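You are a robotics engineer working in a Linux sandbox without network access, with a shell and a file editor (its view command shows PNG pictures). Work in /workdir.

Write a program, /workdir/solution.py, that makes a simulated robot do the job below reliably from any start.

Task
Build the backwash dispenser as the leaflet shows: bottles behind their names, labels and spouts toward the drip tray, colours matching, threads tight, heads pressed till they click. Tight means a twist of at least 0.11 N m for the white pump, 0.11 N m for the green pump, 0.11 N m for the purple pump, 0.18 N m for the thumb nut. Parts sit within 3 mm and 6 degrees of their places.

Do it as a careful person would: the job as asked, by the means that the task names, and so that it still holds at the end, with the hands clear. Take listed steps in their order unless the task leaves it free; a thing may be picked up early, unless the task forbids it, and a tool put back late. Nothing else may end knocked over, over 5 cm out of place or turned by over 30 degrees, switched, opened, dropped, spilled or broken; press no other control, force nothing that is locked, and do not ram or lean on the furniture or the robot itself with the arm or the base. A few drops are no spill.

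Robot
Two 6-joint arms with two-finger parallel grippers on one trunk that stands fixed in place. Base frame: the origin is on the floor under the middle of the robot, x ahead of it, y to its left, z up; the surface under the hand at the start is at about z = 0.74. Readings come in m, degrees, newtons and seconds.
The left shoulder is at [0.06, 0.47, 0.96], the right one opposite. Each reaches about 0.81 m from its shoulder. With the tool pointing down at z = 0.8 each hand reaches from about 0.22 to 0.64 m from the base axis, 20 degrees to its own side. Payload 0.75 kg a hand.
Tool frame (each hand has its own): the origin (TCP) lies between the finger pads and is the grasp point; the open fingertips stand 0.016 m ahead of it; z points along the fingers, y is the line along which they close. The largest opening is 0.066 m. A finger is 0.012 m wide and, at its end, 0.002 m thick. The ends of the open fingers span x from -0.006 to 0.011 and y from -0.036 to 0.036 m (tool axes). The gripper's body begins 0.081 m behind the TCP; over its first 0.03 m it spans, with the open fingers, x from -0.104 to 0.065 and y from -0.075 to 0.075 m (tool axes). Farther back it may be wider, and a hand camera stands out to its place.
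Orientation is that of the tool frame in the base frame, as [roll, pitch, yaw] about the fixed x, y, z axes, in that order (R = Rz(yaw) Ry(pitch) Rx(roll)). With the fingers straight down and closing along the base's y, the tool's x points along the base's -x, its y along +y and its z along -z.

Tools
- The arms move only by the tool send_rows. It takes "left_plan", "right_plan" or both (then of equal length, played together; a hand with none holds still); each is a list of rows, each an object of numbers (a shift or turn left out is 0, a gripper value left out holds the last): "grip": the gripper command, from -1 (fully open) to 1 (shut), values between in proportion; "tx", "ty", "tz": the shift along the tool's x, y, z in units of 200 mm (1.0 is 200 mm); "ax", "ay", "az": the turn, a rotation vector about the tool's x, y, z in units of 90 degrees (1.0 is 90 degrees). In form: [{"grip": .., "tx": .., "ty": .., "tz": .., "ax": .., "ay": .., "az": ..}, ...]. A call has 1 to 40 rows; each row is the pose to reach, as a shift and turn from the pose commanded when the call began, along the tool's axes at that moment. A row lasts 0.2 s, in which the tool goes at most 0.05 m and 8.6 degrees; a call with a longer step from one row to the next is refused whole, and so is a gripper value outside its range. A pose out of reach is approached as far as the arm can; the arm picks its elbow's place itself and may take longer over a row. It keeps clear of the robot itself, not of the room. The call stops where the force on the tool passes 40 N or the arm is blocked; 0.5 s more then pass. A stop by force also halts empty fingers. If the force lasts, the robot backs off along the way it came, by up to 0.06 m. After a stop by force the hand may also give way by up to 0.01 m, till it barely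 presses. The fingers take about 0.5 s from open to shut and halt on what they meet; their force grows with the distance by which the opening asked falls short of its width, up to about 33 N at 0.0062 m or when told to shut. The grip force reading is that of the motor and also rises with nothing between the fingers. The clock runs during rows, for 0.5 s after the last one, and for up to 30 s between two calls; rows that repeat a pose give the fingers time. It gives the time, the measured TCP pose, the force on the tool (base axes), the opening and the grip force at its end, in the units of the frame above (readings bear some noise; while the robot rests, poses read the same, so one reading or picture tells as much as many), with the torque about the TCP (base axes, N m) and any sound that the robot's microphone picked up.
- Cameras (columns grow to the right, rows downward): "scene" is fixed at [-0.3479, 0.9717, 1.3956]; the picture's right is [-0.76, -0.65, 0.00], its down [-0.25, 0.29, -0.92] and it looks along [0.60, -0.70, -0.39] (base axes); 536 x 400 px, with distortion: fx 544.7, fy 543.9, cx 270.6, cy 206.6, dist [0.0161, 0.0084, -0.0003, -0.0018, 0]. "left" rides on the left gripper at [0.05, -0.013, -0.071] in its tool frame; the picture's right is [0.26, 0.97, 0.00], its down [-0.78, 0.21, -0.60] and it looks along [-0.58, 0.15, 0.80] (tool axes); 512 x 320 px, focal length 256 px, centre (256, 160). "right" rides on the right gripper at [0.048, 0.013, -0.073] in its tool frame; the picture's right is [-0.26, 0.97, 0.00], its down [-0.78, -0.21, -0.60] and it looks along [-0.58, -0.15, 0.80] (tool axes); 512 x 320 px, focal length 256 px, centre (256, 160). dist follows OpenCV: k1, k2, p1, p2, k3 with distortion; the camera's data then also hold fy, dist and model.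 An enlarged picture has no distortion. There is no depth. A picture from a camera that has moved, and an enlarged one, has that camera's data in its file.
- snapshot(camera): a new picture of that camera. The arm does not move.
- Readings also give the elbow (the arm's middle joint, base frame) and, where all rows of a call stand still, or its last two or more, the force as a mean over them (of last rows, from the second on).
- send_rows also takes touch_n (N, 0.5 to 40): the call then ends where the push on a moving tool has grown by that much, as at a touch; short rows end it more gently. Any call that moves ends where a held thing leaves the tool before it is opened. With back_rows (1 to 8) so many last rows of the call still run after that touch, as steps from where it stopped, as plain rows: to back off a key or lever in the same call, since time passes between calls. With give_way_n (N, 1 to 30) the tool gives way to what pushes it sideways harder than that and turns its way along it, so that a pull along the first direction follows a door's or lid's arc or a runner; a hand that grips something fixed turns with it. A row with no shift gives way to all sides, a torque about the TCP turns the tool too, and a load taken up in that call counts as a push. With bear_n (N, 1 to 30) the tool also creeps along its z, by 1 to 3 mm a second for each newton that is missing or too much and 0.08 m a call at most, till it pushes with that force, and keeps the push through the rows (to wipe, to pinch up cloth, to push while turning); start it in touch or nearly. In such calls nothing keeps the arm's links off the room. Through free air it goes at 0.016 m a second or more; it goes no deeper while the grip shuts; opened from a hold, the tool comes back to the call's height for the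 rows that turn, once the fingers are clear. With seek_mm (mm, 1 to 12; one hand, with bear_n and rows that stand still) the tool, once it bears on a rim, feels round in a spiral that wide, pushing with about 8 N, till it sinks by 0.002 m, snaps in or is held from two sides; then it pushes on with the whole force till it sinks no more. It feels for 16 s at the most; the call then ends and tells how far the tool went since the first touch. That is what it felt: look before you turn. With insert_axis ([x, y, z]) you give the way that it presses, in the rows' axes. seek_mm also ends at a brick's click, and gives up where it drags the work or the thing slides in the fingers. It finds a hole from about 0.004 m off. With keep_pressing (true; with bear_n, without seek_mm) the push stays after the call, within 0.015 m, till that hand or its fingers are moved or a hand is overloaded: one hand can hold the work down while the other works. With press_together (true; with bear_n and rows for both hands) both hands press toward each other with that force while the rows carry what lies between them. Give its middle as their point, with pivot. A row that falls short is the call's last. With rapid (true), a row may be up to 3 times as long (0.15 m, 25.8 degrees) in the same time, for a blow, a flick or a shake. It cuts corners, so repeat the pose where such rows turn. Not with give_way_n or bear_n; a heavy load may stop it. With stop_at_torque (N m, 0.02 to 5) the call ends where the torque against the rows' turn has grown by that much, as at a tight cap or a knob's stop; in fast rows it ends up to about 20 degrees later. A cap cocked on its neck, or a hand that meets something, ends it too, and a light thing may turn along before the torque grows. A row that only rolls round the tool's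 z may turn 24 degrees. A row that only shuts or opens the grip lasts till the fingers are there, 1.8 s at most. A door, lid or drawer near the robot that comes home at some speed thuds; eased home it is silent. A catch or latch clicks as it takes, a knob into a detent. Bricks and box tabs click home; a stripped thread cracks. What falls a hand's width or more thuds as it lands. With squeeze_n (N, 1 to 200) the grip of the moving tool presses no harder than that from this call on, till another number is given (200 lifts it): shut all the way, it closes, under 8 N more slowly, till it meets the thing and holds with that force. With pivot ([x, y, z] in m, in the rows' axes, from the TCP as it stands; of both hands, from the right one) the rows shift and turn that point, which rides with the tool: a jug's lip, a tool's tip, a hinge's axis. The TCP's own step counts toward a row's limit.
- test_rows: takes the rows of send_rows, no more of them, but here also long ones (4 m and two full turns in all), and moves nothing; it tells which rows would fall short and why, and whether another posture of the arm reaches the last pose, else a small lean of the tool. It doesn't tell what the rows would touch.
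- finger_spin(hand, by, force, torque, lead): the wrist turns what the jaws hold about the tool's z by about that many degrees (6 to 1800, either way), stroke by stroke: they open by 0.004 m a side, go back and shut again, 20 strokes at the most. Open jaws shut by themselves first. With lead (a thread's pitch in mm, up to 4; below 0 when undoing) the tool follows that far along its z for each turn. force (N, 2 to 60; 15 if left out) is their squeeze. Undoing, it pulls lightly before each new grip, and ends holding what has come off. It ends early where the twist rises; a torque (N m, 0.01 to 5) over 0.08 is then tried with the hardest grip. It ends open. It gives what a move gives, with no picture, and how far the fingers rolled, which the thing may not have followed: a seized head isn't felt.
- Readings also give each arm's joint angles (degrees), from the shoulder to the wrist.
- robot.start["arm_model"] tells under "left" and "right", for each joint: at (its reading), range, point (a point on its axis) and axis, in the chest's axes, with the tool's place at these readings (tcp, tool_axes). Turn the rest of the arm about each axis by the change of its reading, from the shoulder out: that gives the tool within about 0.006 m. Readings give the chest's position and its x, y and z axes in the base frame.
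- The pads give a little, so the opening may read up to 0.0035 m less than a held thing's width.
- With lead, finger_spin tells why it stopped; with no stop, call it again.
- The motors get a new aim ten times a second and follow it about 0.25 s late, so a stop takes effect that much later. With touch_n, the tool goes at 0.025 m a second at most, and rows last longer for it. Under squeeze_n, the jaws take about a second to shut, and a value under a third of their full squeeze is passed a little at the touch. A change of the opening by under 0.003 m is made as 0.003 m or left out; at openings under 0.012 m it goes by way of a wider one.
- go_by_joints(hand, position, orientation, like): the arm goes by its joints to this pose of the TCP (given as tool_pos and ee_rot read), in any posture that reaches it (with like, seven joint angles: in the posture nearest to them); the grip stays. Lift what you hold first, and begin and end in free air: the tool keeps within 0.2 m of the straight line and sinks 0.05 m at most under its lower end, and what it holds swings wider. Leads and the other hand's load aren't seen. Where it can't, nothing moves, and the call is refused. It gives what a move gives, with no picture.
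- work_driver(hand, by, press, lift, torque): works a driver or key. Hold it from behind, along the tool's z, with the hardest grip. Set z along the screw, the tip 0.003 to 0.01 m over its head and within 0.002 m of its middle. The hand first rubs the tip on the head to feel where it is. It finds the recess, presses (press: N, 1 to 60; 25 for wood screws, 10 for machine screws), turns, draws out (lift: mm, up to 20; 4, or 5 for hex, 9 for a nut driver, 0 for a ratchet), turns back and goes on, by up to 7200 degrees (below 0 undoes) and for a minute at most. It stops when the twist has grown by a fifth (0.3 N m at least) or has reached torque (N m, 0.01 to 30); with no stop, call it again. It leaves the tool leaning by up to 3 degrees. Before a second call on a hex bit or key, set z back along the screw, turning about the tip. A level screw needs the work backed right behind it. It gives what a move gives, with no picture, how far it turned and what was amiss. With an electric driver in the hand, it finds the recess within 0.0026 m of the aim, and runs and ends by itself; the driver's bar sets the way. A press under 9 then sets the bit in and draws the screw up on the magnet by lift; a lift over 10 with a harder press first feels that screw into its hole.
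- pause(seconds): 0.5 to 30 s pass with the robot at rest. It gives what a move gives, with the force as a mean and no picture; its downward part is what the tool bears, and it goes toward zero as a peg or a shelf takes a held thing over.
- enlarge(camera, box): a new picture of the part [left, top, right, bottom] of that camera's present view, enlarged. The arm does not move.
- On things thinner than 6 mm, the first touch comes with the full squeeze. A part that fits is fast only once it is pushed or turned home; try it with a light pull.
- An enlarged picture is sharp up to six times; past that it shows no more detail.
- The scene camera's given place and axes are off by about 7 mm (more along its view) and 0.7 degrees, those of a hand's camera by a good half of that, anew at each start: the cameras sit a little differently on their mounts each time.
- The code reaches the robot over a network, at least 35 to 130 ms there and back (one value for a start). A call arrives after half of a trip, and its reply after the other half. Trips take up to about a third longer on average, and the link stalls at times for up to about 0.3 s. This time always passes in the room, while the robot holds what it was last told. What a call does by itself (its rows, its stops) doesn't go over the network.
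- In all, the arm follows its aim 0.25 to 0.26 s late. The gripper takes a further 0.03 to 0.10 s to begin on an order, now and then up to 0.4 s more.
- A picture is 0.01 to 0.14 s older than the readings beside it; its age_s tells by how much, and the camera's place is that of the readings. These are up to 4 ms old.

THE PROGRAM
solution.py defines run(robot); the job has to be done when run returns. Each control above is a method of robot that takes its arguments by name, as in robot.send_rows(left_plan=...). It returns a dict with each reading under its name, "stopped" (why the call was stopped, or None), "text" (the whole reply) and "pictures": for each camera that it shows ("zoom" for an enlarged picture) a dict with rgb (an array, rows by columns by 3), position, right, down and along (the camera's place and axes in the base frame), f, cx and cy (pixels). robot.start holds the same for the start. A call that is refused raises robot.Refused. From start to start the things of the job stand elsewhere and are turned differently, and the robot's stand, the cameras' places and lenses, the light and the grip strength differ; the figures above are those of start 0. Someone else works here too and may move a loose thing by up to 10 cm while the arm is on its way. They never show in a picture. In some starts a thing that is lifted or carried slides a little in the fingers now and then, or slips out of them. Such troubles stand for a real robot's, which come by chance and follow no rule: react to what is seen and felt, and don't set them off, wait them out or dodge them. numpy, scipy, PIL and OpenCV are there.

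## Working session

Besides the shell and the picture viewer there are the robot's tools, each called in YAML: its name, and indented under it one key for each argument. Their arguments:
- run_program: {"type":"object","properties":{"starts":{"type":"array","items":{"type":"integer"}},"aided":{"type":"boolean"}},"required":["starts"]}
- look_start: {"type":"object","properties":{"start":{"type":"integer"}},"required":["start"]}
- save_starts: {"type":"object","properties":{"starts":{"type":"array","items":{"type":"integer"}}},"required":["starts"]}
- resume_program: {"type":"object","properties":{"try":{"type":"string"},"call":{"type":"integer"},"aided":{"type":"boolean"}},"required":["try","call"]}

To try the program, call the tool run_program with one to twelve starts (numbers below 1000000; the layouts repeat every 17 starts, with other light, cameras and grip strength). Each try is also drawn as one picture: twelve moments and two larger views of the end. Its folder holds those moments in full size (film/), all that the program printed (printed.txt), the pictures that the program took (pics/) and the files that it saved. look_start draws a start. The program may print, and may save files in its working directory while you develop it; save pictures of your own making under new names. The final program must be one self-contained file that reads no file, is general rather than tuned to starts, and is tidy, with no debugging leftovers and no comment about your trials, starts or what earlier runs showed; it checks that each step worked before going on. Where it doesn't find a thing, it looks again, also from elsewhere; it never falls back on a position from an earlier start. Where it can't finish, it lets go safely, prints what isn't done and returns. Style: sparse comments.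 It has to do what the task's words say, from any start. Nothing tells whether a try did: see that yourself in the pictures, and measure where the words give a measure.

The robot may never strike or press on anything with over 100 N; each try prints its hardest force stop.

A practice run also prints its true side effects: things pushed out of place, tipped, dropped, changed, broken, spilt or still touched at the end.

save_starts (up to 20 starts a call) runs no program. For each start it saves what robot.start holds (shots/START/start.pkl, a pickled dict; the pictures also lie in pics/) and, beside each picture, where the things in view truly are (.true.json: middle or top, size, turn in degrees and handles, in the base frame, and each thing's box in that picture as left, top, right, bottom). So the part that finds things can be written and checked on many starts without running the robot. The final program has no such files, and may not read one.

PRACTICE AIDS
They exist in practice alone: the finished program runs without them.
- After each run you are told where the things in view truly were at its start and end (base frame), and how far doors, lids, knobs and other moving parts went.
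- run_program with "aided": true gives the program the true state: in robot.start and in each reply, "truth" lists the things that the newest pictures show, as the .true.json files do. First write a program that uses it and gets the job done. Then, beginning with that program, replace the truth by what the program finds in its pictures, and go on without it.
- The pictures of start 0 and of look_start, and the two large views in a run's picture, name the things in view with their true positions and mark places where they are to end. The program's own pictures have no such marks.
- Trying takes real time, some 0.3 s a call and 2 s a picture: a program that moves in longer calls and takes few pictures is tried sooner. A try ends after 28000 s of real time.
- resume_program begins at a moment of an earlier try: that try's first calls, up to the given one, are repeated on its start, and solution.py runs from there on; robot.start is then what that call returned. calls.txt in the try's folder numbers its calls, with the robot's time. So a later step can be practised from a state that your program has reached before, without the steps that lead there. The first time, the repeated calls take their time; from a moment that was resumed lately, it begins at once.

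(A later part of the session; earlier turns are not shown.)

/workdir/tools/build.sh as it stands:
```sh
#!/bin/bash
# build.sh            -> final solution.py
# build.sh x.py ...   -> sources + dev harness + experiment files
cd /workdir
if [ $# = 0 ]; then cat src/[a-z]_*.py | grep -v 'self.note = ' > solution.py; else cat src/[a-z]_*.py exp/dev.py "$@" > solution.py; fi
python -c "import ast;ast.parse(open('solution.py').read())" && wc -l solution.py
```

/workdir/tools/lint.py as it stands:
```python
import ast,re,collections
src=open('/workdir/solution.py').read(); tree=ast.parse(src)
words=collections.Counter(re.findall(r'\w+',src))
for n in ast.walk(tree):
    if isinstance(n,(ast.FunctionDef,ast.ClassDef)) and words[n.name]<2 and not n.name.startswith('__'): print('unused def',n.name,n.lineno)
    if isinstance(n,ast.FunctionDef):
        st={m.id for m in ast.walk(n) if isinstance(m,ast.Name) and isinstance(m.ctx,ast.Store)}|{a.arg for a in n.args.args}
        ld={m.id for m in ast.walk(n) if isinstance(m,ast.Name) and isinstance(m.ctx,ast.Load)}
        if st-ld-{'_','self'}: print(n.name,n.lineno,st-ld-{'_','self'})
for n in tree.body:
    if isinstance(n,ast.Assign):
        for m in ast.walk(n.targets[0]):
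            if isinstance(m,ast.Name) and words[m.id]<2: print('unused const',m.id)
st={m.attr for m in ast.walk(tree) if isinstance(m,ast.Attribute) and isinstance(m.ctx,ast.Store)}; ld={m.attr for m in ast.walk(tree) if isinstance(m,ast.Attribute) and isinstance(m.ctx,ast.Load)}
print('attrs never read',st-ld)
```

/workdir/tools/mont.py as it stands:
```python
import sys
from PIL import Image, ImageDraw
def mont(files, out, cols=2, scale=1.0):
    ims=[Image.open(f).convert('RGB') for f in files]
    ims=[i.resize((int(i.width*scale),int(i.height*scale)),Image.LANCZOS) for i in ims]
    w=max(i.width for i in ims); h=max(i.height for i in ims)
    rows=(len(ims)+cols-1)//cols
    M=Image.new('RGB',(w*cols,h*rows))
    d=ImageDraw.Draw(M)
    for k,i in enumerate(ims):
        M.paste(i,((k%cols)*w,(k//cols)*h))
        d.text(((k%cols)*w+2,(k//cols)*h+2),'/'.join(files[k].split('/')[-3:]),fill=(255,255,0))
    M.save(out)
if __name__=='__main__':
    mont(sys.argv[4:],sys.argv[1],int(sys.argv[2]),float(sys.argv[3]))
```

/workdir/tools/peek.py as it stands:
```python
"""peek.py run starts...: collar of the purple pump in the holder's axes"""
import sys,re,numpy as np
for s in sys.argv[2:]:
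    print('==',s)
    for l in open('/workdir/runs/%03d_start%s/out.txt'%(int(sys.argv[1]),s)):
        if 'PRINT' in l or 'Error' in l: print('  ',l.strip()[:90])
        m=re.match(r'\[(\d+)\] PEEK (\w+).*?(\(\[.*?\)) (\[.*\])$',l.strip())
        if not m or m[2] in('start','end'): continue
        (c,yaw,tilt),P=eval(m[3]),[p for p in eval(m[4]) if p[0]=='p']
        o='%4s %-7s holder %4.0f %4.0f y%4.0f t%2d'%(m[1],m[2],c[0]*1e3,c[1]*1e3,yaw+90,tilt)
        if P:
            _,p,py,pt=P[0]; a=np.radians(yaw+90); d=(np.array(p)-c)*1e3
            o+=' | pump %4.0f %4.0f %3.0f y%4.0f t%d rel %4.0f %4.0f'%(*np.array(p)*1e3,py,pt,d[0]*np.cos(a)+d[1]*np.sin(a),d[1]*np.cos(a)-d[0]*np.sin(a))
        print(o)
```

run_program:
  starts: [120,188,205,222]
  aided: true

```text
start 120: the program ran to its end; ended at 316 s after 203 calls; force stops 0; side effects: none; picture: runs/069_start120/film.png
truly, at the start (base frame, m): shampoo refill bottle middle [0.517, 0.447, 0.802], turned -103.0 degrees; conditioner refill bottle middle [0.425, 0.418, 0.802], turned -135.0 degrees; toner refill bottle middle [0.468, 0.329, 0.802], turned -51.0 degrees; locking bar middle [0.606, 0.432, 0.758], turned -86.0 degrees; drip tray middle [0.444, -0.038, 0.749], turned -86.0 degrees; drip grid middle [0.394, 0.212, 0.755], turned -84.0 degrees; white pump middle [0.421, -0.257, 0.752], turned -41.0 degrees; white pump head middle [0.587, -0.234, 0.749], turned -75.0 degrees; green pump middle [0.442, 0.061, 0.761], turned -6.0 degrees; green pump head middle [0.568, -0.397, 0.749], turned 81.0 degrees; purple pump middle [0.742, -0.227, 0.759], turned -81.0 degrees; purple pump head middle [0.596, -0.179, 0.749], turned -99.0 degrees; thumb nut middle [0.469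, -0.178, 0.748], turned 158.0 degrees; thumb nut middle [0.47, -0.368, 0.748], turned -144.0 degrees; dispenser stand middle [0.588, 0.102, 0.804], turned -88.0 degrees; pump holder middle [0.702, -0.184, 0.796], turned -86.0 degrees
truly, at the end (base frame, m): shampoo refill bottle middle [0.517, 0.447, 0.802], turned -103.0 degrees; conditioner refill bottle middle [0.425, 0.418, 0.802], turned -135.0 degrees; toner refill bottle middle [0.468, 0.329, 0.802], turned -51.0 degrees; locking bar middle [0.606, 0.432, 0.758], turned -86.0 degrees; drip tray middle [0.444, -0.038, 0.749], turned -86.0 degrees; drip grid middle [0.394, 0.212, 0.755], turned -84.0 degrees; white pump middle [0.421, -0.257, 0.752], turned -41.0 degrees; white pump head middle [0.587, -0.234, 0.749], turned -75.0 degrees; green pump middle [0.442, 0.061, 0.761], turned -6.0 degrees; green pump head middle [0.375, -0.022, 0.749], turned -178.0 degrees; purple pump middle [0.337, 0.028, 0.747], turned -139.0 degrees; purple pump head middle [0.596, -0.179, 0.749], turned -99.0 degrees; thumb nut middle [0.469, -0.178, 0.748], turned 158.0 degrees; thumb nut middle [0.47, -0.368, 0.748], turned -144.0 degrees

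start 188: the program ran to its end; ended at 340 s after 197 calls; force stops 0; side effects: none; picture: runs/069_start188/film.png
truly, at the start (base frame, m): shampoo refill bottle middle [0.517, 0.447, 0.802], turned -103.0 degrees; conditioner refill bottle middle [0.425, 0.418, 0.802], turned -135.0 degrees; toner refill bottle middle [0.468, 0.329, 0.802], turned -51.0 degrees; locking bar middle [0.606, 0.432, 0.758], turned -86.0 degrees; drip tray middle [0.444, -0.038, 0.749], turned -86.0 degrees; drip grid middle [0.394, 0.212, 0.755], turned -84.0 degrees; white pump middle [0.421, -0.257, 0.752], turned -41.0 degrees; white pump head middle [0.587, -0.234, 0.749], turned -75.0 degrees; green pump middle [0.442, 0.061, 0.761], turned -6.0 degrees; green pump head middle [0.568, -0.397, 0.749], turned 81.0 degrees; purple pump middle [0.742, -0.227, 0.759], turned -81.0 degrees; purple pump head middle [0.596, -0.179, 0.749], turned -99.0 degrees; thumb nut middle [0.469, -0.178, 0.748], turned 158.0 degrees; thumb nut middle [0.47, -0.368, 0.748], turned -144.0 degrees; dispenser stand middle [0.588, 0.102, 0.804], turned -88.0 degrees; pump holder middle [0.702, -0.184, 0.796], turned -86.0 degrees
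truly, at the end (base frame, m): shampoo refill bottle middle [0.517, 0.447, 0.802], turned -103.0 degrees; conditioner refill bottle middle [0.425, 0.418, 0.802], turned -135.0 degrees; toner refill bottle middle [0.468, 0.329, 0.802], turned -51.0 degrees; locking bar middle [0.606, 0.432, 0.758], turned -86.0 degrees; drip tray middle [0.444, -0.038, 0.749], turned -86.0 degrees; drip grid middle [0.394, 0.212, 0.755], turned -84.0 degrees; white pump middle [0.421, -0.257, 0.752], turned -41.0 degrees; white pump head middle [0.587, -0.234, 0.749], turned -75.0 degrees; green pump middle [0.442, 0.061, 0.761], turned -6.0 degrees; green pump head middle [0.375, -0.022, 0.749], turned -178.0 degrees; purple pump middle [0.351, 0.022, 0.755], turned -124.0 degrees; purple pump head middle [0.596, -0.179, 0.749], turned -99.0 degrees; thumb nut middle [0.469, -0.178, 0.748], turned 158.0 degrees; thumb nut middle [0.47, -0.368, 0.748], turned -144.0 degrees

start 205: the program ran to its end; ended at 349 s after 203 calls; force stops 0; side effects: none; picture: runs/069_start205/film.png
truly, at the start (base frame, m): shampoo refill bottle middle [0.517, 0.447, 0.802], turned -103.0 degrees; conditioner refill bottle middle [0.425, 0.418, 0.802], turned -135.0 degrees; toner refill bottle middle [0.468, 0.328, 0.802], turned -51.0 degrees; locking bar middle [0.606, 0.432, 0.758], turned -86.0 degrees; drip tray middle [0.444, -0.038, 0.749], turned -86.0 degrees; drip grid middle [0.394, 0.212, 0.755], turned -84.0 degrees; white pump middle [0.421, -0.258, 0.752], turned -41.0 degrees; white pump head middle [0.587, -0.234, 0.749], turned -75.0 degrees; green pump middle [0.442, 0.061, 0.761], turned -6.0 degrees; green pump head middle [0.568, -0.397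, 0.749], turned 81.0 degrees; purple pump middle [0.741, -0.227, 0.759], turned -81.0 degrees; purple pump head middle [0.596, -0.179, 0.749], turned -99.0 degrees; thumb nut middle [0.469, -0.178, 0.748], turned 158.0 degrees; thumb nut middle [0.47, -0.368, 0.748], turned -144.0 degrees; dispenser stand middle [0.588, 0.102, 0.804], turned -88.0 degrees
truly, at the end (base frame, m): shampoo refill bottle middle [0.517, 0.447, 0.802], turned -103.0 degrees; conditioner refill bottle middle [0.425, 0.418, 0.802], turned -135.0 degrees; toner refill bottle middle [0.468, 0.328, 0.802], turned -51.0 degrees; locking bar middle [0.606, 0.432, 0.758], turned -86.0 degrees; drip tray middle [0.444, -0.038, 0.749], turned -86.0 degrees; drip grid middle [0.394, 0.212, 0.755], turned -84.0 degrees; white pump middle [0.421, -0.258, 0.752], turned -41.0 degrees; white pump head middle [0.587, -0.234, 0.749], turned -75.0 degrees; green pump middle [0.442, 0.061, 0.761], turned -6.0 degrees; green pump head middle [0.374, -0.021, 0.749], turned -178.0 degrees; purple pump middle [0.351, 0.018, 0.751], turned -118.0 degrees; purple pump head middle [0.596, -0.179, 0.749], turned -99.0 degrees; thumb nut middle [0.469, -0.178, 0.748], turned 158.0 degrees; thumb nut middle [0.47, -0.368, 0.748], turned -144.0 degrees

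start 222: the program ran to its end; ended at 330 s after 206 calls; force stops 0; side effects: none; picture: runs/069_start222/film.png
truly, at the start (base frame, m): shampoo refill bottle middle [0.517, 0.447, 0.802], turned -103.0 degrees; conditioner refill bottle middle [0.425, 0.418, 0.802], turned -135.0 degrees; toner refill bottle middle [0.468, 0.328, 0.802], turned -51.0 degrees; locking bar middle [0.606, 0.432, 0.758], turned -86.0 degrees; drip tray middle [0.444, -0.038, 0.749], turned -86.0 degrees; drip grid middle [0.394, 0.212, 0.755], turned -84.0 degrees; white pump middle [0.421, -0.258, 0.752], turned -41.0 degrees; white pump head middle [0.587, -0.234, 0.749], turned -75.0 degrees; green pump middle [0.442, 0.061, 0.761], turned -6.0 degrees; green pump head middle [0.568, -0.397, 0.749], turned 81.0 degrees; purple pump middle [0.741, -0.227, 0.759], turned -81.0 degrees; purple pump head middle [0.596, -0.179, 0.749], turned -99.0 degrees; thumb nut middle [0.469, -0.178, 0.748], turned 158.0 degrees; thumb nut middle [0.47, -0.368, 0.748], turned -144.0 degrees; dispenser stand middle [0.588, 0.102, 0.804], turned -88.0 degrees
truly, at the end (base frame, m): shampoo refill bottle middle [0.517, 0.447, 0.802], turned -103.0 degrees; conditioner refill bottle middle [0.425, 0.418, 0.802], turned -135.0 degrees; toner refill bottle middle [0.468, 0.328, 0.802], turned -51.0 degrees; locking bar middle [0.606, 0.432, 0.758], turned -86.0 degrees; drip tray middle [0.444, -0.038, 0.749], turned -86.0 degrees; drip grid middle [0.394, 0.212, 0.755], turned -84.0 degrees; white pump middle [0.421, -0.258, 0.752], turned -41.0 degrees; white pump head middle [0.587, -0.234, 0.749], turned -75.0 degrees; green pump middle [0.442, 0.061,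 0.761], turned -6.0 degrees; green pump head middle [0.376, -0.021, 0.749], turned -178.0 degrees; purple pump middle [0.355, 0.016, 0.752], turned -115.0 degrees; purple pump head middle [0.596, -0.179, 0.749], turned -99.0 degrees; thumb nut middle [0.469, -0.178, 0.748], turned 158.0 degrees; thumb nut middle [0.47, -0.368, 0.748], turned -144.0 degrees
```

```bash
cd /workdir && python3 tools/peek.py 69 120 188 205 222 | cut -c1-200 | head -40; tools/build.sh && python3 tools/lint.py; cp solution.py tmp/sol070.py; rm -rf tmp/src76; cp -r src tmp/src76; diff tmp/sol062.py solution.py; df -h /workdir | tail -1
```

```text
== 120
 143 gripped holder  703 -184 y   5 t 0 | pump  742 -226 759 y -82 t76 rel   35  -45
 149 hauled  holder  642 -322 y -48 t 0 | pump  656 -390 759 y -84 t76 rel   60  -35
   [178] PRINT got purple pump
 188 gripped holder  641 -323 y -47 t 0
 194 hauled  holder  708 -185 y   3 t 0
== 188
 138 gripped holder  702 -184 y   4 t 0 | pump  742 -226 759 y -82 t76 rel   37  -45
 144 hauled  holder  645 -326 y -48 t 0 | pump  653 -393 759 y -97 t76 rel   55  -39
   [172] PRINT got purple pump
 182 gripped holder  646 -326 y -48 t 0
 187 hauled  holder  709 -185 y   2 t 0
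== 205
 142 gripped holder  702 -184 y   4 t 0 | pump  742 -227 759 y -82 t76 rel   37  -46
 148 hauled  holder  628 -337 y -55 t 0 | pump  635 -406 759 y -92 t76 rel   61  -34
   [178] PRINT got purple pump
 189 gripped holder  629 -337 y -55 t 0
 194 hauled  holder  706 -184 y   2 t 0
== 222
 148 gripped holder  702 -185 y   4 t 0 | pump  742 -227 759 y -82 t76 rel   37  -45
 153 hauled  holder  644 -324 y -48 t 0 | pump  656 -391 759 y -90 t76 rel   58  -36
   [182] PRINT got purple pump
 192 gripped holder  645 -323 y -48 t 0
 197 hauled  holder  705 -184 y   3 t 0
2942 solution.py
aside 2193 {'Q'}
attrs never read set()
2252c2252
<     return part.kind in SMALL and abs(x) < 39 and abs(y) < 99 and z > (21 if part.kind == 'pump' else 16)
---
>     return part.kind in SMALL and abs(x) < 41 and abs(y) < 99 and z > 16
2310a2311,2313
>     def remoteness(self, T):
>         return min(norm((T[:3, 3] - arm.shoulder)[:2]) for arm in self.arms)
> 
2339a2343,2346
>     def is_precarious(self, part, holder):
>         """Whether the part could roll off the holder's foot out of reach, and so has to come in by the shortest way."""
>         return bool(rides(part, holder) and self.remoteness(part.T) > 0.68)
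> 
2341a2349
>         radii = np.array([100, 0.6, 0.3] + [0.17] * self.is_precarious(part, holder))
2343c2351
<                   for side in pm(1) for r in np.sign(-holder.T[0, 0]) * np.array([100, 0.6, 0.3])]
---
>                   for side in pm(1) for r in np.sign(-holder.T[0, 0]) * radii]
2346c2354
<         for way, pushes in zip(slides + swings, [False] * 6 + [not rides(part, holder)] * 4):
---
>         for way, pushes in zip(slides + swings, [False] * len(slides) + [not rides(part, holder)] * 4):
2359c2367
<         riders = [b for b in self.loose() if rides(b, holder)]
---
>         riders, precarious = [b for b in self.loose() if rides(b, holder)], self.is_precarious(part, holder)
2363c2371,2375
<             cost = self.access(part, self.loose(), swept[-2:])[0] + 1.5 * len(hit) + 0.1 * len(swept)
---
>             if precarious:
>                 cost = max(self.remoteness(part.T) - 0.6, 0) / 0.004 + len(swept)
>             else:
>                 cost = self.access(part, self.loose(), swept[-2:])[0]
>             cost += 1.5 * len(hit) + 0.1 * len(swept)
2813,2814c2825,2826
<         far = [min(norm((self.place(pump)[:3, 3] - arm.shoulder)[:2]) for arm in self.arms) for pump in self.all('pump')]
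<         return (move.cost if move else 50) + max(max(far) - 0.69, 0) / 0.007
---
>         far = max(self.remoteness(self.place(pump)) for pump in self.all('pump'))
>         return (move.cost if move else 50) + max(far - 0.69, 0) / 0.007
/dev/vda        252G   13G   69G  15% /
```

run_program:
  starts: [353,354,355,356,357,358,359,360,361,362,363,364]

```text
start 353: the program ran to its end; ended at 2340 s after 1514 calls; force stops 0; side effects: none; picture: runs/070_start353/film.png
truly, at the start (base frame, m): shampoo refill bottle middle [0.453, 0.391, 0.802], turned 158.0 degrees; conditioner refill bottle middle [0.353, 0.499, 0.802], turned 16.0 degrees; toner refill bottle middle [0.452, 0.268, 0.802], turned -102.0 degrees; locking bar middle [0.562, 0.413, 0.758], turned -88.0 degrees; drip tray middle [0.355, 0.003, 0.749], turned -83.0 degrees; drip grid middle [0.343, 0.267, 0.755], turned 68.0 degrees; white pump middle [0.62, -0.375, 0.752], turned -100.0 degrees; white pump head middle [0.502, -0.228, 0.749], turned -105.0 degrees; green pump middle [0.335, -0.095, 0.76], turned 162.0 degrees; green pump head middle [0.536, -0.413, 0.749], turned 167.0 degrees; purple pump middle [0.411, -0.102, 0.755], turned -18.0 degrees; purple pump head middle [0.488, -0.165, 0.749], turned -80.0 degrees; thumb nut middle [0.378, -0.237, 0.748], turned -46.0 degrees; thumb nut middle [0.7, -0.139, 0.748], turned -100.0 degrees; dispenser stand middle [0.536, 0.069, 0.804], turned -87.0 degrees; pump holder middle [0.6, -0.254, 0.796], turned -79.0 degrees
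truly, at the end (base frame, m): shampoo refill bottle middle [0.569, 0.141, 0.814], turned -89.0 degrees; conditioner refill bottle middle [0.572, 0.07, 0.814], turned -88.0 degrees; toner refill bottle middle [0.575, 0.001, 0.814], turned -89.0 degrees; locking bar middle [0.572, 0.071, 0.852], turned -88.0 degrees; drip tray middle [0.511, 0.068, 0.761], turned -88.0 degrees; drip grid middle [0.51, 0.069, 0.771], turned 92.0 degrees; white pump middle [0.569, 0.141, 0.833], turned -140.0 degrees; white pump head middle [0.552, 0.14, 0.901], turned -87.0 degrees; green pump middle [0.572, 0.07, 0.833], turned -149.0 degrees; green pump head middle [0.555, 0.07, 0.901], turned -88.0 degrees; purple pump middle [0.575, 0.001, 0.833], turned 40.0 degrees; purple pump head middle [0.558, 0.0, 0.901], turned -87.0 degrees; thumb nut middle [0.577, -0.057, 0.864], turned -25.0 degrees; thumb nut middle [0.566, 0.199, 0.864], turned -113.0 degrees

start 354: the program ran to its end; ended at 2495 s after 1554 calls; force stops 0; side effects: none; picture: runs/070_start354/film.png
truly, at the start (base frame, m): shampoo refill bottle middle [0.449, 0.366, 0.802], turned -69.0 degrees; conditioner refill bottle middle [0.437, 0.468, 0.802], turned -97.0 degrees; toner refill bottle middle [0.479, 0.244, 0.802], turned -99.0 degrees; locking bar middle [0.584, 0.379, 0.758], turned -74.0 degrees; drip tray middle [0.419, -0.142, 0.749], turned -102.0 degrees; drip grid middle [0.34, 0.192, 0.755], turned 118.0 degrees; white pump middle [0.477, -0.366, 0.755], turned 39.0 degrees; white pump head middle [0.543, -0.268, 0.749], turned 44.0 degrees; green pump middle [0.53, -0.455, 0.755], turned -132.0 degrees; green pump head middle [0.577, -0.374, 0.749], turned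 -94.0 degrees; purple pump middle [0.62, -0.455, 0.755], turned -164.0 degrees; purple pump head middle [0.533, -0.173, 0.749], turned 117.0 degrees; thumb nut middle [0.392, -0.392, 0.748], turned 132.0 degrees; thumb nut middle [0.731, -0.294, 0.748], turned 17.0 degrees; dispenser stand middle [0.565, 0.016, 0.804], turned -84.0 degrees; pump holder middle [0.652, -0.276, 0.796], turned -84.0 degrees
truly, at the end (base frame, m): shampoo refill bottle middle [0.549, 0.096, 0.814], turned -78.0 degrees; conditioner refill bottle middle [0.565, 0.029, 0.814], turned -77.0 degrees; toner refill bottle middle [0.58, -0.04, 0.814], turned -78.0 degrees; locking bar middle [0.564, 0.028, 0.852], turned -77.0 degrees; drip tray middle [0.506, 0.014, 0.761], turned -77.0 degrees; drip grid middle [0.507, 0.013, 0.771], turned -77.0 degrees; white pump middle [0.549, 0.096, 0.833], turned -149.0 degrees; white pump head middle [0.533, 0.093, 0.901], turned -77.0 degrees; green pump middle [0.565, 0.029, 0.833], turned -148.0 degrees; green pump head middle [0.549, 0.025, 0.902], turned -77.0 degrees; purple pump middle [0.58, -0.04, 0.833], turned -169.0 degrees; purple pump head middle [0.564, -0.044, 0.901], turned -77.0 degrees; thumb nut middle [0.593, -0.096, 0.864], turned 167.0 degrees; thumb nut middle [0.535, 0.153, 0.864], turned 20.0 degrees
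Trouble: the green head does not sit right.

start 355: the program ran to its end; ended at 2502 s after 1529 calls; force stops 0; side effects: none; picture: runs/070_start355/film.png
truly, at the start (base frame, m): shampoo refill bottle middle [0.579, 0.346, 0.802], turned -178.0 degrees; conditioner refill bottle middle [0.429, 0.375, 0.802], turned -92.0 degrees; toner refill bottle middle [0.556, 0.233, 0.802], turned -98.0 degrees; locking bar middle [0.664, 0.34, 0.758], turned -95.0 degrees; drip tray middle [0.354, -0.126, 0.749], turned 65.0 degrees; drip grid middle [0.354, 0.179, 0.755], turned -116.0 degrees; white pump middle [0.248, -0.345, 0.755], turned 91.0 degrees; white pump head middle [0.433, -0.292, 0.749], turned -64.0 degrees; green pump middle [0.67, -0.33, 0.755], turned -8.0 degrees; green pump head middle [0.422, -0.379, 0.749], turned -82.0 degrees; purple pump middle [0.379, -0.171, 0.767], turned -146.0 degrees; purple pump head middle [0.467, -0.201, 0.749], turned 103.0 degrees; thumb nut middle [0.513, -0.461, 0.748], turned -4.0 degrees; thumb nut middle [0.651, -0.29, 0.748], turned -179.0 degrees; pump holder middle [0.556, -0.315, 0.796], turned -86.0 degrees; dispenser stand middle [0.525, 0.007, 0.804], turned -95.0 degrees
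truly, at the end (base frame, m): shampoo refill bottle middle [0.568, 0.073, 0.814], turned -97.0 degrees; conditioner refill bottle middle [0.562, 0.004, 0.814], turned -96.0 degrees; toner refill bottle middle [0.555, -0.066, 0.814], turned -97.0 degrees; locking bar middle [0.562, 0.005, 0.852], turned -95.0 degrees; drip tray middle [0.5, 0.01, 0.761], turned 85.0 degrees; drip grid middle [0.499, 0.01, 0.771], turned -95.0 degrees; white pump middle [0.568, 0.073, 0.833], turned 164.0 degrees; white pump head middle [0.552, 0.075, 0.901], turned -95.0 degrees; green pump middle [0.562, 0.004, 0.833], turned -177.0 degrees; green pump head middle [0.545, 0.005, 0.901], turned -95.0 degrees; purple pump middle [0.555, -0.066, 0.833], turned -120.0 degrees; purple pump head middle [0.539, -0.064, 0.901], turned -95.0 degrees; thumb nut middle [0.55, -0.124, 0.864], turned -20.0 degrees; thumb nut middle [0.573, 0.131, 0.864], turned 158.0 degrees; pump holder middle [0.552, -0.316, 0.796], turned -87.0 degrees

start 356: the program ran to its end; ended at 2247 s after 1402 calls; force stops 0; side effects: none; picture: runs/070_start356/film.png
truly, at the start (base frame, m): shampoo refill bottle middle [0.347, 0.208, 0.802], turned -76.0 degrees; conditioner refill bottle middle [0.438, 0.409, 0.802], turned 89.0 degrees; toner refill bottle middle [0.446, 0.221, 0.802], turned 128.0 degrees; locking bar middle [0.582, 0.355, 0.758], turned -91.0 degrees; drip tray middle [0.341, -0.14, 0.749], turned -101.0 degrees; drip grid middle [0.362, 0.411, 0.755], turned -94.0 degrees; white pump middle [0.354, -0.334, 0.752], turned -7.0 degrees; white pump head middle [0.51, -0.348, 0.749], turned -125.0 degrees; green pump middle [0.688, -0.222, 0.752], turned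 -71.0 degrees; green pump head middle [0.561, -0.465, 0.749], turned -68.0 degrees; purple pump middle [0.468, -0.465, 0.753], turned -3.0 degrees; purple pump head middle [0.475, -0.265, 0.749], turned -65.0 degrees; thumb nut middle [0.396, 0.03, 0.748], turned -4.0 degrees; thumb nut middle [0.375, -0.494, 0.748], turned -66.0 degrees; dispenser stand middle [0.523, 0.013, 0.804], turned -90.0 degrees; pump holder middle [0.601, -0.302, 0.796], turned -92.0 degrees
truly, at the end (base frame, m): shampoo refill bottle middle [0.559, 0.083, 0.814], turned -91.0 degrees; conditioner refill bottle middle [0.559, 0.013, 0.814], turned -91.0 degrees; toner refill bottle middle [0.559, -0.057, 0.814], turned -91.0 degrees; locking bar middle [0.56, 0.012, 0.852], turned -90.0 degrees; drip tray middle [0.498, 0.012, 0.761], turned -90.0 degrees; drip grid middle [0.498, 0.012, 0.771], turned -90.0 degrees; white pump middle [0.559, 0.083, 0.833], turned 179.0 degrees; white pump head middle [0.543, 0.083, 0.902], turned -90.0 degrees; green pump middle [0.559, 0.013, 0.833], turned 17.0 degrees; green pump head middle [0.543, 0.013, 0.901], turned -90.0 degrees; purple pump middle [0.559, -0.057, 0.833], turned -170.0 degrees; purple pump head middle [0.543, -0.057, 0.901], turned -90.0 degrees; thumb nut middle [0.559, 0.141, 0.864], turned -14.0 degrees; thumb nut middle [0.559, -0.115, 0.864], turned -108.0 degrees
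Trouble: the nut slipped out.

start 357: the program ran to its end; ended at 2753 s after 1693 calls; force stops 0; side effects: none; picture: runs/070_start357/film.png
truly, at the start (base frame, m): shampoo refill bottle middle [0.527, 0.346, 0.802], turned -87.0 degrees; conditioner refill bottle middle [0.449, 0.448, 0.802], turned 71.0 degrees; toner refill bottle middle [0.583, 0.26, 0.802], turned -82.0 degrees; locking bar middle [0.669, 0.354, 0.758], turned -84.0 degrees; drip tray middle [0.426, -0.145, 0.749], turned -87.0 degrees; drip grid middle [0.395, 0.218, 0.755], turned -103.0 degrees; white pump middle [0.452, -0.434, 0.755], turned 64.0 degrees; white pump head middle [0.572, -0.353, 0.749], turned -44.0 degrees; green pump middle [0.472, -0.069, 0.759], turned 120.0 degrees; green pump head middle [0.665, -0.503, 0.749], turned -13.0 degrees; purple pump middle [0.394, -0.481, 0.755], turned 49.0 degrees; purple pump head middle [0.556, -0.277, 0.749], turned -96.0 degrees; thumb nut middle [0.386, -0.377, 0.748], turned -159.0 degrees; thumb nut middle [0.442, -0.318, 0.748], turned -112.0 degrees; dispenser stand middle [0.593, -0.007, 0.804], turned -87.0 degrees; pump holder middle [0.664, -0.303, 0.796], turned -87.0 degrees
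truly, at the end (base frame, m): shampoo refill bottle middle [0.576, 0.077, 0.814], turned -73.0 degrees; conditioner refill bottle middle [0.596, 0.01, 0.814], turned -75.0 degrees; toner refill bottle middle [0.616, -0.057, 0.814], turned -75.0 degrees; locking bar middle [0.596, 0.011, 0.852], turned -73.0 degrees; drip tray middle [0.537, -0.007, 0.761], turned -73.0 degrees; drip grid middle [0.537, -0.007, 0.771], turned -73.0 degrees; white pump middle [0.576, 0.077, 0.833], turned -155.0 degrees; white pump head middle [0.56, 0.072, 0.901], turned -74.0 degrees; green pump middle [0.596, 0.01, 0.833], turned -164.0 degrees; green pump head middle [0.58, 0.005, 0.901], turned -73.0 degrees; purple pump middle [0.616, -0.057, 0.833], turned -174.0 degrees; purple pump head middle [0.6, -0.062, 0.901], turned -73.0 degrees; thumb nut middle [0.633, -0.112, 0.864], turned 140.0 degrees; thumb nut middle [0.559, 0.133, 0.864], turned -120.0 degrees

start 358: the program ran to its end; ended at 3016 s after 1830 calls; force stops 0; side effects: none; picture: runs/070_start358/film.png
truly, at the start (base frame, m): shampoo refill bottle middle [0.517, 0.447, 0.802], turned -103.0 degrees; conditioner refill bottle middle [0.425, 0.418, 0.802], turned -135.0 degrees; toner refill bottle middle [0.468, 0.328, 0.802], turned -51.0 degrees; locking bar middle [0.606, 0.432, 0.758], turned -86.0 degrees; drip tray middle [0.444, -0.038, 0.749], turned -86.0 degrees; drip grid middle [0.394, 0.212, 0.755], turned -84.0 degrees; white pump middle [0.421, -0.258, 0.752], turned -41.0 degrees; white pump head middle [0.587, -0.234, 0.749], turned -75.0 degrees; green pump middle [0.442, 0.061, 0.761], turned -6.0 degrees; green pump head middle [0.568, -0.397, 0.749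], turned 81.0 degrees; purple pump middle [0.741, -0.227, 0.759], turned -81.0 degrees; purple pump head middle [0.596, -0.179, 0.749], turned -99.0 degrees; thumb nut middle [0.469, -0.178, 0.748], turned 158.0 degrees; thumb nut middle [0.47, -0.368, 0.748], turned -144.0 degrees; dispenser stand middle [0.588, 0.102, 0.804], turned -88.0 degrees; pump holder middle [0.702, -0.184, 0.796], turned -86.0 degrees
truly, at the end (base frame, m): shampoo refill bottle middle [0.577, 0.175, 0.814], turned -82.0 degrees; conditioner refill bottle middle [0.588, 0.106, 0.814], turned -80.0 degrees; toner refill bottle middle [0.598, 0.037, 0.814], turned -83.0 degrees; locking bar middle [0.587, 0.105, 0.852], turned -81.0 degrees; drip tray middle [0.528, 0.097, 0.761], turned -81.0 degrees; drip grid middle [0.529, 0.097, 0.771], turned -81.0 degrees; white pump middle [0.577, 0.175, 0.833], turned -166.0 degrees; white pump head middle [0.56, 0.173, 0.901], turned -82.0 degrees; green pump middle [0.588, 0.106, 0.833], turned 159.0 degrees; green pump head middle [0.571, 0.104, 0.902], turned -82.0 degrees; purple pump middle [0.598, 0.037, 0.833], turned 170.0 degrees; purple pump head middle [0.582, 0.034, 0.901], turned -80.0 degrees; thumb nut middle [0.568, 0.233, 0.864], turned 166.0 degrees; thumb nut middle [0.607, -0.02, 0.864], turned -75.0 degrees
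Trouble: the nut slipped out.

start 359: the program ran to its end; ended at 2799 s after 1695 calls; force stops 0; side effects: none; picture: runs/070_start359/film.png
truly, at the start (base frame, m): shampoo refill bottle middle [0.517, 0.334, 0.802], turned -85.0 degrees; conditioner refill bottle middle [0.524, 0.501, 0.802], turned -10.0 degrees; toner refill bottle middle [0.532, 0.232, 0.802], turned -130.0 degrees; locking bar middle [0.648, 0.342, 0.758], turned -93.0 degrees; drip tray middle [0.433, -0.097, 0.749], turned 82.0 degrees; drip grid middle [0.371, 0.337, 0.755], turned 88.0 degrees; white pump middle [0.41, -0.349, 0.752], turned 175.0 degrees; white pump head middle [0.497, -0.28, 0.749], turned -78.0 degrees; green pump middle [0.383, -0.25, 0.752], turned 148.0 degrees; green pump head middle [0.495, -0.416, 0.749], turned 27.0 degrees; purple pump middle [0.646, -0.273, 0.756], turned -93.0 degrees; purple pump head middle [0.533, -0.194, 0.749], turned 54.0 degrees; thumb nut middle [0.358, -0.361, 0.748], turned 86.0 degrees; thumb nut middle [0.345, -0.423, 0.748], turned 5.0 degrees; dispenser stand middle [0.574, 0.021, 0.804], turned -93.0 degrees; pump holder middle [0.613, -0.282, 0.796], turned -93.0 degrees
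truly, at the end (base frame, m): shampoo refill bottle middle [0.566, 0.103, 0.814], turned -81.0 degrees; conditioner refill bottle middle [0.578, 0.034, 0.814], turned -81.0 degrees; toner refill bottle middle [0.591, -0.034, 0.814], turned -81.0 degrees; locking bar middle [0.579, 0.034, 0.852], turned -80.0 degrees; drip tray middle [0.519, 0.023, 0.761], turned 100.0 degrees; drip grid middle [0.52, 0.022, 0.771], turned 101.0 degrees; white pump middle [0.566, 0.103, 0.833], turned 156.0 degrees; white pump head middle [0.55, 0.1, 0.901], turned -79.0 degrees; green pump middle [0.578, 0.034, 0.833], turned -163.0 degrees; green pump head middle [0.562, 0.031, 0.901], turned -80.0 degrees; purple pump middle [0.591, -0.034, 0.833], turned 100.0 degrees; purple pump head middle [0.575, -0.037, 0.901], turned -79.0 degrees; thumb nut middle [0.602, -0.092, 0.864], turned 29.0 degrees; thumb nut middle [0.555, 0.16, 0.864], turned 35.0 degrees
Trouble: the tray does not sit right.
Trouble: the purple pump slipped out.

start 360: the program ran to its end; ended at 2311 s after 1382 calls; force stops 0; side effects: none; picture: runs/070_start360/film.png
truly, at the start (base frame, m): shampoo refill bottle middle [0.472, 0.312, 0.802], turned -81.0 degrees; conditioner refill bottle middle [0.392, 0.343, 0.802], turned 121.0 degrees; toner refill bottle middle [0.409, 0.141, 0.802], turned -81.0 degrees; locking bar middle [0.576, 0.283, 0.758], turned -97.0 degrees; drip tray middle [0.391, -0.148, 0.749], turned -92.0 degrees; drip grid middle [0.285, -0.088, 0.755], turned 85.0 degrees; white pump middle [0.601, -0.5, 0.752], turned 1.0 degrees; white pump head middle [0.342, -0.295, 0.749], turned -98.0 degrees; green pump middle [0.339, -0.456, 0.752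], turned -64.0 degrees; green pump head middle [0.465, -0.398, 0.749], turned -89.0 degrees; purple pump middle [0.276, -0.436, 0.755], turned 69.0 degrees; purple pump head middle [0.459, -0.288, 0.749], turned 60.0 degrees; thumb nut middle [0.269, -0.384, 0.748], turned -100.0 degrees; thumb nut middle [0.528, -0.492, 0.748], turned 112.0 degrees; pump holder middle [0.57, -0.333, 0.796], turned -93.0 degrees; dispenser stand middle [0.529, -0.031, 0.804], turned -93.0 degrees
truly, at the end (base frame, m): shampoo refill bottle middle [0.569, 0.037, 0.814], turned -95.0 degrees; conditioner refill bottle middle [0.564, -0.033, 0.814], turned -93.0 degrees; toner refill bottle middle [0.561, -0.103, 0.814], turned -94.0 degrees; locking bar middle [0.566, -0.032, 0.852], turned -93.0 degrees; drip tray middle [0.504, -0.03, 0.761], turned -93.0 degrees; drip grid middle [0.505, -0.03, 0.771], turned 87.0 degrees; white pump middle [0.569, 0.037, 0.833], turned -164.0 degrees; white pump head middle [0.552, 0.038, 0.901], turned -94.0 degrees; green pump middle [0.564, -0.033, 0.833], turned -124.0 degrees; green pump head middle [0.548, -0.032, 0.901], turned -93.0 degrees; purple pump middle [0.561, -0.103, 0.833], turned 167.0 degrees; purple pump head middle [0.545, -0.102, 0.901], turned -93.0 degrees; thumb nut middle [0.558, -0.161, 0.864], turned 173.0 degrees; thumb nut middle [0.572, 0.095, 0.864], turned 116.0 degrees; pump holder middle [0.57, -0.333, 0.796], turned -93.0 degrees

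start 361: the program ran to its end; ended at 2303 s after 1391 calls; force stops 0; side effects: none; picture: runs/070_start361/film.png
truly, at the start (base frame, m): shampoo refill bottle middle [0.488, 0.295, 0.802], turned -72.0 degrees; conditioner refill bottle middle [0.532, 0.426, 0.802], turned -13.0 degrees; toner refill bottle middle [0.492, 0.195, 0.802], turned -66.0 degrees; locking bar middle [0.621, 0.284, 0.758], turned -110.0 degrees; drip tray middle [0.356, -0.161, 0.749], turned -101.0 degrees; drip grid middle [0.384, 0.208, 0.755], turned -103.0 degrees; white pump middle [0.338, -0.335, 0.755], turned -57.0 degrees; white pump head middle [0.452, -0.354, 0.749], turned -101.0 degrees; green pump middle [0.613, -0.471, 0.752], turned 11.0 degrees; green pump head middle [0.428, -0.425, 0.749], turned -120.0 degrees; purple pump middle [0.648, -0.263, 0.755], turned -31.0 degrees; purple pump head middle [0.445, -0.246, 0.749], turned -105.0 degrees; thumb nut middle [0.685, -0.387, 0.748], turned -142.0 degrees; thumb nut middle [0.355, -0.508, 0.748], turned 88.0 degrees; pump holder middle [0.546, -0.321, 0.796], turned -101.0 degrees; dispenser stand middle [0.53, -0.026, 0.804], turned -96.0 degrees
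truly, at the end (base frame, m): shampoo refill bottle middle [0.575, 0.04, 0.814], turned -98.0 degrees; conditioner refill bottle middle [0.566, -0.03, 0.814], turned -98.0 degrees; toner refill bottle middle [0.558, -0.099, 0.814], turned -97.0 degrees; locking bar middle [0.566, -0.029, 0.852], turned -96.0 degrees; drip tray middle [0.506, -0.023, 0.761], turned -97.0 degrees; drip grid middle [0.506, -0.022, 0.771], turned -97.0 degrees; white pump middle [0.575, 0.04, 0.833], turned -168.0 degrees; white pump head middle [0.558, 0.042, 0.901], turned -97.0 degrees; green pump middle [0.566, -0.03, 0.833], turned -86.0 degrees; green pump head middle [0.55, -0.028, 0.901], turned -97.0 degrees; purple pump middle [0.558, -0.099, 0.833], turned 54.0 degrees; purple pump head middle [0.542, -0.097, 0.901], turned -96.0 degrees; thumb nut middle [0.581, 0.097, 0.864], turned -155.0 degrees; thumb nut middle [0.551, -0.157, 0.864], turned 60.0 degrees; pump holder middle [0.542, -0.322, 0.796], turned -103.0 degrees

start 362: the program ran to its end; ended at 2329 s after 1508 calls; force stops 0; side effects: none; picture: runs/070_start362/film.png
truly, at the start (base frame, m): shampoo refill bottle middle [0.489, 0.361, 0.802], turned -104.0 degrees; conditioner refill bottle middle [0.412, 0.49, 0.802], turned -46.0 degrees; toner refill bottle middle [0.504, 0.281, 0.802], turned -77.0 degrees; locking bar middle [0.627, 0.368, 0.758], turned -90.0 degrees; drip tray middle [0.339, -0.11, 0.749], turned -80.0 degrees; drip grid middle [0.346, 0.184, 0.755], turned -99.0 degrees; white pump middle [0.656, -0.515, 0.755], turned -65.0 degrees; white pump head middle [0.414, -0.29, 0.749], turned -56.0 degrees; green pump middle [0.645, 0.09, 0.755],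 turned 112.0 degrees; green pump head middle [0.485, -0.429, 0.749], turned 4.0 degrees; purple pump middle [0.408, -0.001, 0.755], turned 93.0 degrees; purple pump head middle [0.553, -0.152, 0.749], turned -85.0 degrees; thumb nut middle [0.42, -0.209, 0.748], turned -56.0 degrees; thumb nut middle [0.364, -0.398, 0.748], turned 87.0 degrees; dispenser stand middle [0.537, 0.038, 0.804], turned -88.0 degrees; pump holder middle [0.627, -0.303, 0.796], turned -83.0 degrees
truly, at the end (base frame, m): shampoo refill bottle middle [0.519, 0.123, 0.814], turned -77.0 degrees; conditioner refill bottle middle [0.536, 0.056, 0.814], turned -77.0 degrees; toner refill bottle middle [0.554, -0.013, 0.814], turned -78.0 degrees; locking bar middle [0.537, 0.055, 0.852], turned -76.0 degrees; drip tray middle [0.478, 0.04, 0.761], turned -76.0 degrees; drip grid middle [0.477, 0.041, 0.771], turned -76.0 degrees; white pump middle [0.519, 0.123, 0.833], turned -178.0 degrees; white pump head middle [0.503, 0.119, 0.901], turned -76.0 degrees; green pump middle [0.536, 0.056, 0.833], turned 113.0 degrees; green pump head middle [0.52, 0.052, 0.901], turned -76.0 degrees; purple pump middle [0.554, -0.013, 0.833], turned -169.0 degrees; purple pump head middle [0.537, -0.017, 0.901], turned -76.0 degrees; thumb nut middle [0.505, 0.179, 0.864], turned -64.0 degrees

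start 363: the program ran to its end; ended at 2147 s after 1338 calls; force stops 0; side effects: none; picture: runs/070_start363/film.png
truly, at the start (base frame, m): shampoo refill bottle middle [0.397, 0.31, 0.802], turned -16.0 degrees; conditioner refill bottle middle [0.382, 0.476, 0.802], turned -67.0 degrees; toner refill bottle middle [0.386, 0.165, 0.802], turned -58.0 degrees; locking bar middle [0.523, 0.305, 0.758], turned -93.0 degrees; drip tray middle [0.302, -0.173, 0.749], turned -93.0 degrees; drip grid middle [0.277, 0.076, 0.755], turned 101.0 degrees; white pump middle [0.704, -0.206, 0.752], turned 103.0 degrees; white pump head middle [0.412, -0.359, 0.749], turned -86.0 degrees; green pump middle [0.533, -0.29, 0.759], turned 87.0 degrees; green pump head middle [0.409, -0.41, 0.749], turned -90.0 degrees; purple pump middle [0.331, -0.396, 0.755], turned 116.0 degrees; purple pump head middle [0.386, -0.288, 0.749], turned -25.0 degrees; thumb nut middle [0.284, -0.423, 0.748], turned 30.0 degrees; thumb nut middle [0.368, -0.081, 0.748], turned 38.0 degrees; dispenser stand middle [0.484, -0.035, 0.804], turned -89.0 degrees; pump holder middle [0.497, -0.334, 0.796], turned -89.0 degrees
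truly, at the end (base frame, m): shampoo refill bottle middle [0.517, 0.035, 0.814], turned -90.0 degrees; conditioner refill bottle middle [0.519, -0.035, 0.814], turned -90.0 degrees; toner refill bottle middle [0.521, -0.104, 0.814], turned -90.0 degrees; locking bar middle [0.52, -0.035, 0.852], turned -89.0 degrees; drip tray middle [0.458, -0.037, 0.761], turned -89.0 degrees; drip grid middle [0.458, -0.037, 0.771], turned 91.0 degrees; white pump middle [0.517, 0.035, 0.833], turned 168.0 degrees; white pump head middle [0.501, 0.035, 0.901], turned -89.0 degrees; green pump middle [0.519, -0.035, 0.833], turned 180.0 degrees; green pump head middle [0.502, -0.035, 0.901], turned -88.0 degrees; purple pump middle [0.521, -0.104, 0.833], turned 169.0 degrees; purple pump head middle [0.504, -0.105, 0.901], turned -89.0 degrees; thumb nut middle [0.522, -0.163, 0.864], turned -34.0 degrees; thumb nut middle [0.516, 0.093, 0.864], turned 14.0 degrees; pump holder middle [0.497, -0.334, 0.796], turned -89.0 degrees; bar rest middle [0.522, 0.305, 0.747], turned -93.0 degrees

start 364: the program ran to its end; ended at 2370 s after 1436 calls; force stops 0; side effects: none; picture: runs/070_start364/film.png
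truly, at the start (base frame, m): shampoo refill bottle middle [0.472, 0.359, 0.802], turned -94.0 degrees; conditioner refill bottle middle [0.458, 0.473, 0.802], turned 22.0 degrees; toner refill bottle middle [0.5, 0.222, 0.802], turned 165.0 degrees; locking bar middle [0.594, 0.351, 0.758], turned -91.0 degrees; drip tray middle [0.351, -0.156, 0.749], turned -72.0 degrees; drip grid middle [0.358, 0.304, 0.755], turned -101.0 degrees; white pump middle [0.292, -0.336, 0.755], turned 98.0 degrees; white pump head middle [0.372, -0.308, 0.749], turned -72.0 degrees; green pump middle [0.294, -0.016, 0.751], turned -40.0 degrees; green pump head middle [0.406, -0.491, 0.749], turned 61.0 degrees; purple pump middle [0.695, -0.298, 0.752], turned -53.0 degrees; purple pump head middle [0.473, -0.268, 0.749], turned -26.0 degrees; thumb nut middle [0.375, -0.017, 0.748], turned 152.0 degrees; thumb nut middle [0.446, -0.412, 0.748], turned -159.0 degrees; dispenser stand middle [0.532, 0.004, 0.804], turned -91.0 degrees; pump holder middle [0.598, -0.318, 0.796], turned -90.0 degrees
truly, at the end (base frame, m): shampoo refill bottle middle [0.528, 0.078, 0.814], turned -87.0 degrees; conditioner refill bottle middle [0.534, 0.008, 0.814], turned -87.0 degrees; toner refill bottle middle [0.54, -0.061, 0.814], turned -87.0 degrees; locking bar middle [0.534, 0.008, 0.852], turned -86.0 degrees; drip tray middle [0.473, 0.003, 0.761], turned -86.0 degrees; drip grid middle [0.473, 0.003, 0.771], turned 94.0 degrees; white pump middle [0.528, 0.078, 0.833], turned -148.0 degrees; white pump head middle [0.512, 0.077, 0.901], turned -86.0 degrees; green pump middle [0.534, 0.008, 0.833], turned -105.0 degrees; green pump head middle [0.518, 0.007, 0.901], turned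 -85.0 degrees; purple pump middle [0.54, -0.061, 0.833], turned 63.0 degrees; purple pump head middle [0.523, -0.062, 0.901], turned -86.0 degrees; thumb nut middle [0.544, -0.119, 0.864], turned 137.0 degrees; thumb nut middle [0.524, 0.136, 0.864], turned -137.0 degrees
Trouble: the green bottle slipped out.
```

```bash
cd /workdir; ls runs/070_start362 runs/070_start362/film; cat runs/070_start362/printed.txt; ls runs/070_start362/pics | tail -12
```

```text
runs/070_start362:
calls.txt
film
film.png
pics
printed.txt
solution.py

runs/070_start362/film:
00_0s.png
01_59s.png
02_115s.png
03_197s.png
04_326s.png
05_502s.png
06_831s.png
07_1023s.png
08_1268s.png
09_1562s.png
10_1921s.png
11_2329s.png
964_right.json
964_right.png
970_right.json
970_right.png
975_right.json
975_right.png
980_right.json
980_right.png
986_right.json
986_right.png
992_right.json
992_right.png
```

View /workdir/runs/070_start362/film.png

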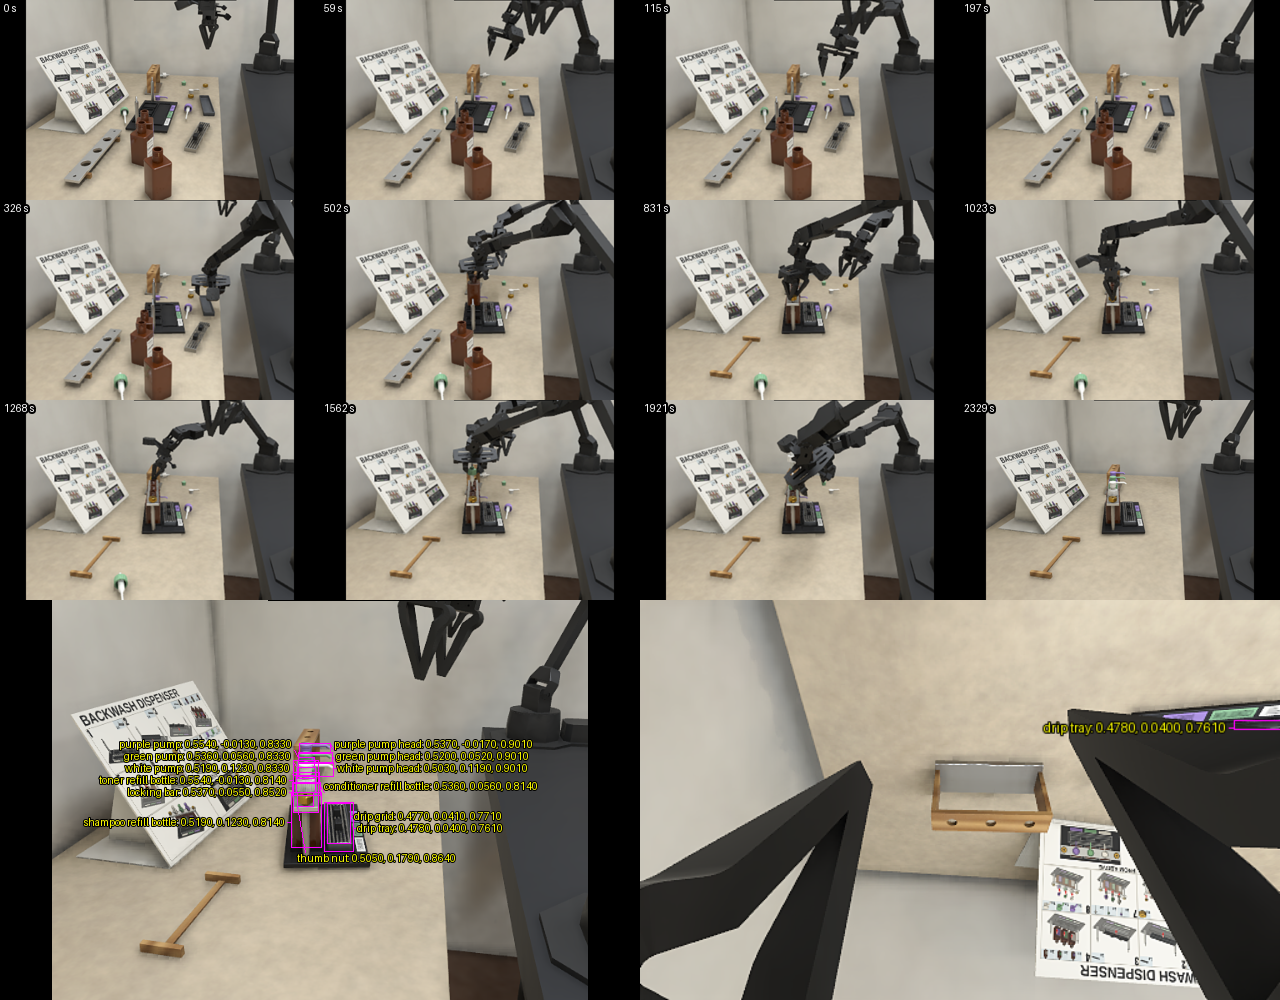

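```bash
cd /workdir && F=$(ls runs/070_start362/pics/*.png | sort -t/ -k4 -n | tail -6); echo $F; python3 tools/mont.py tmp/a.png 3 0.9 $F
```

```text
runs/070_start362/pics/1566_left.png runs/070_start362/pics/1567_left.png runs/070_start362/pics/1569_right.png runs/070_start362/pics/1570_right.png runs/070_start362/pics/1571_left.png runs/070_start362/pics/1572_zoom.png
```

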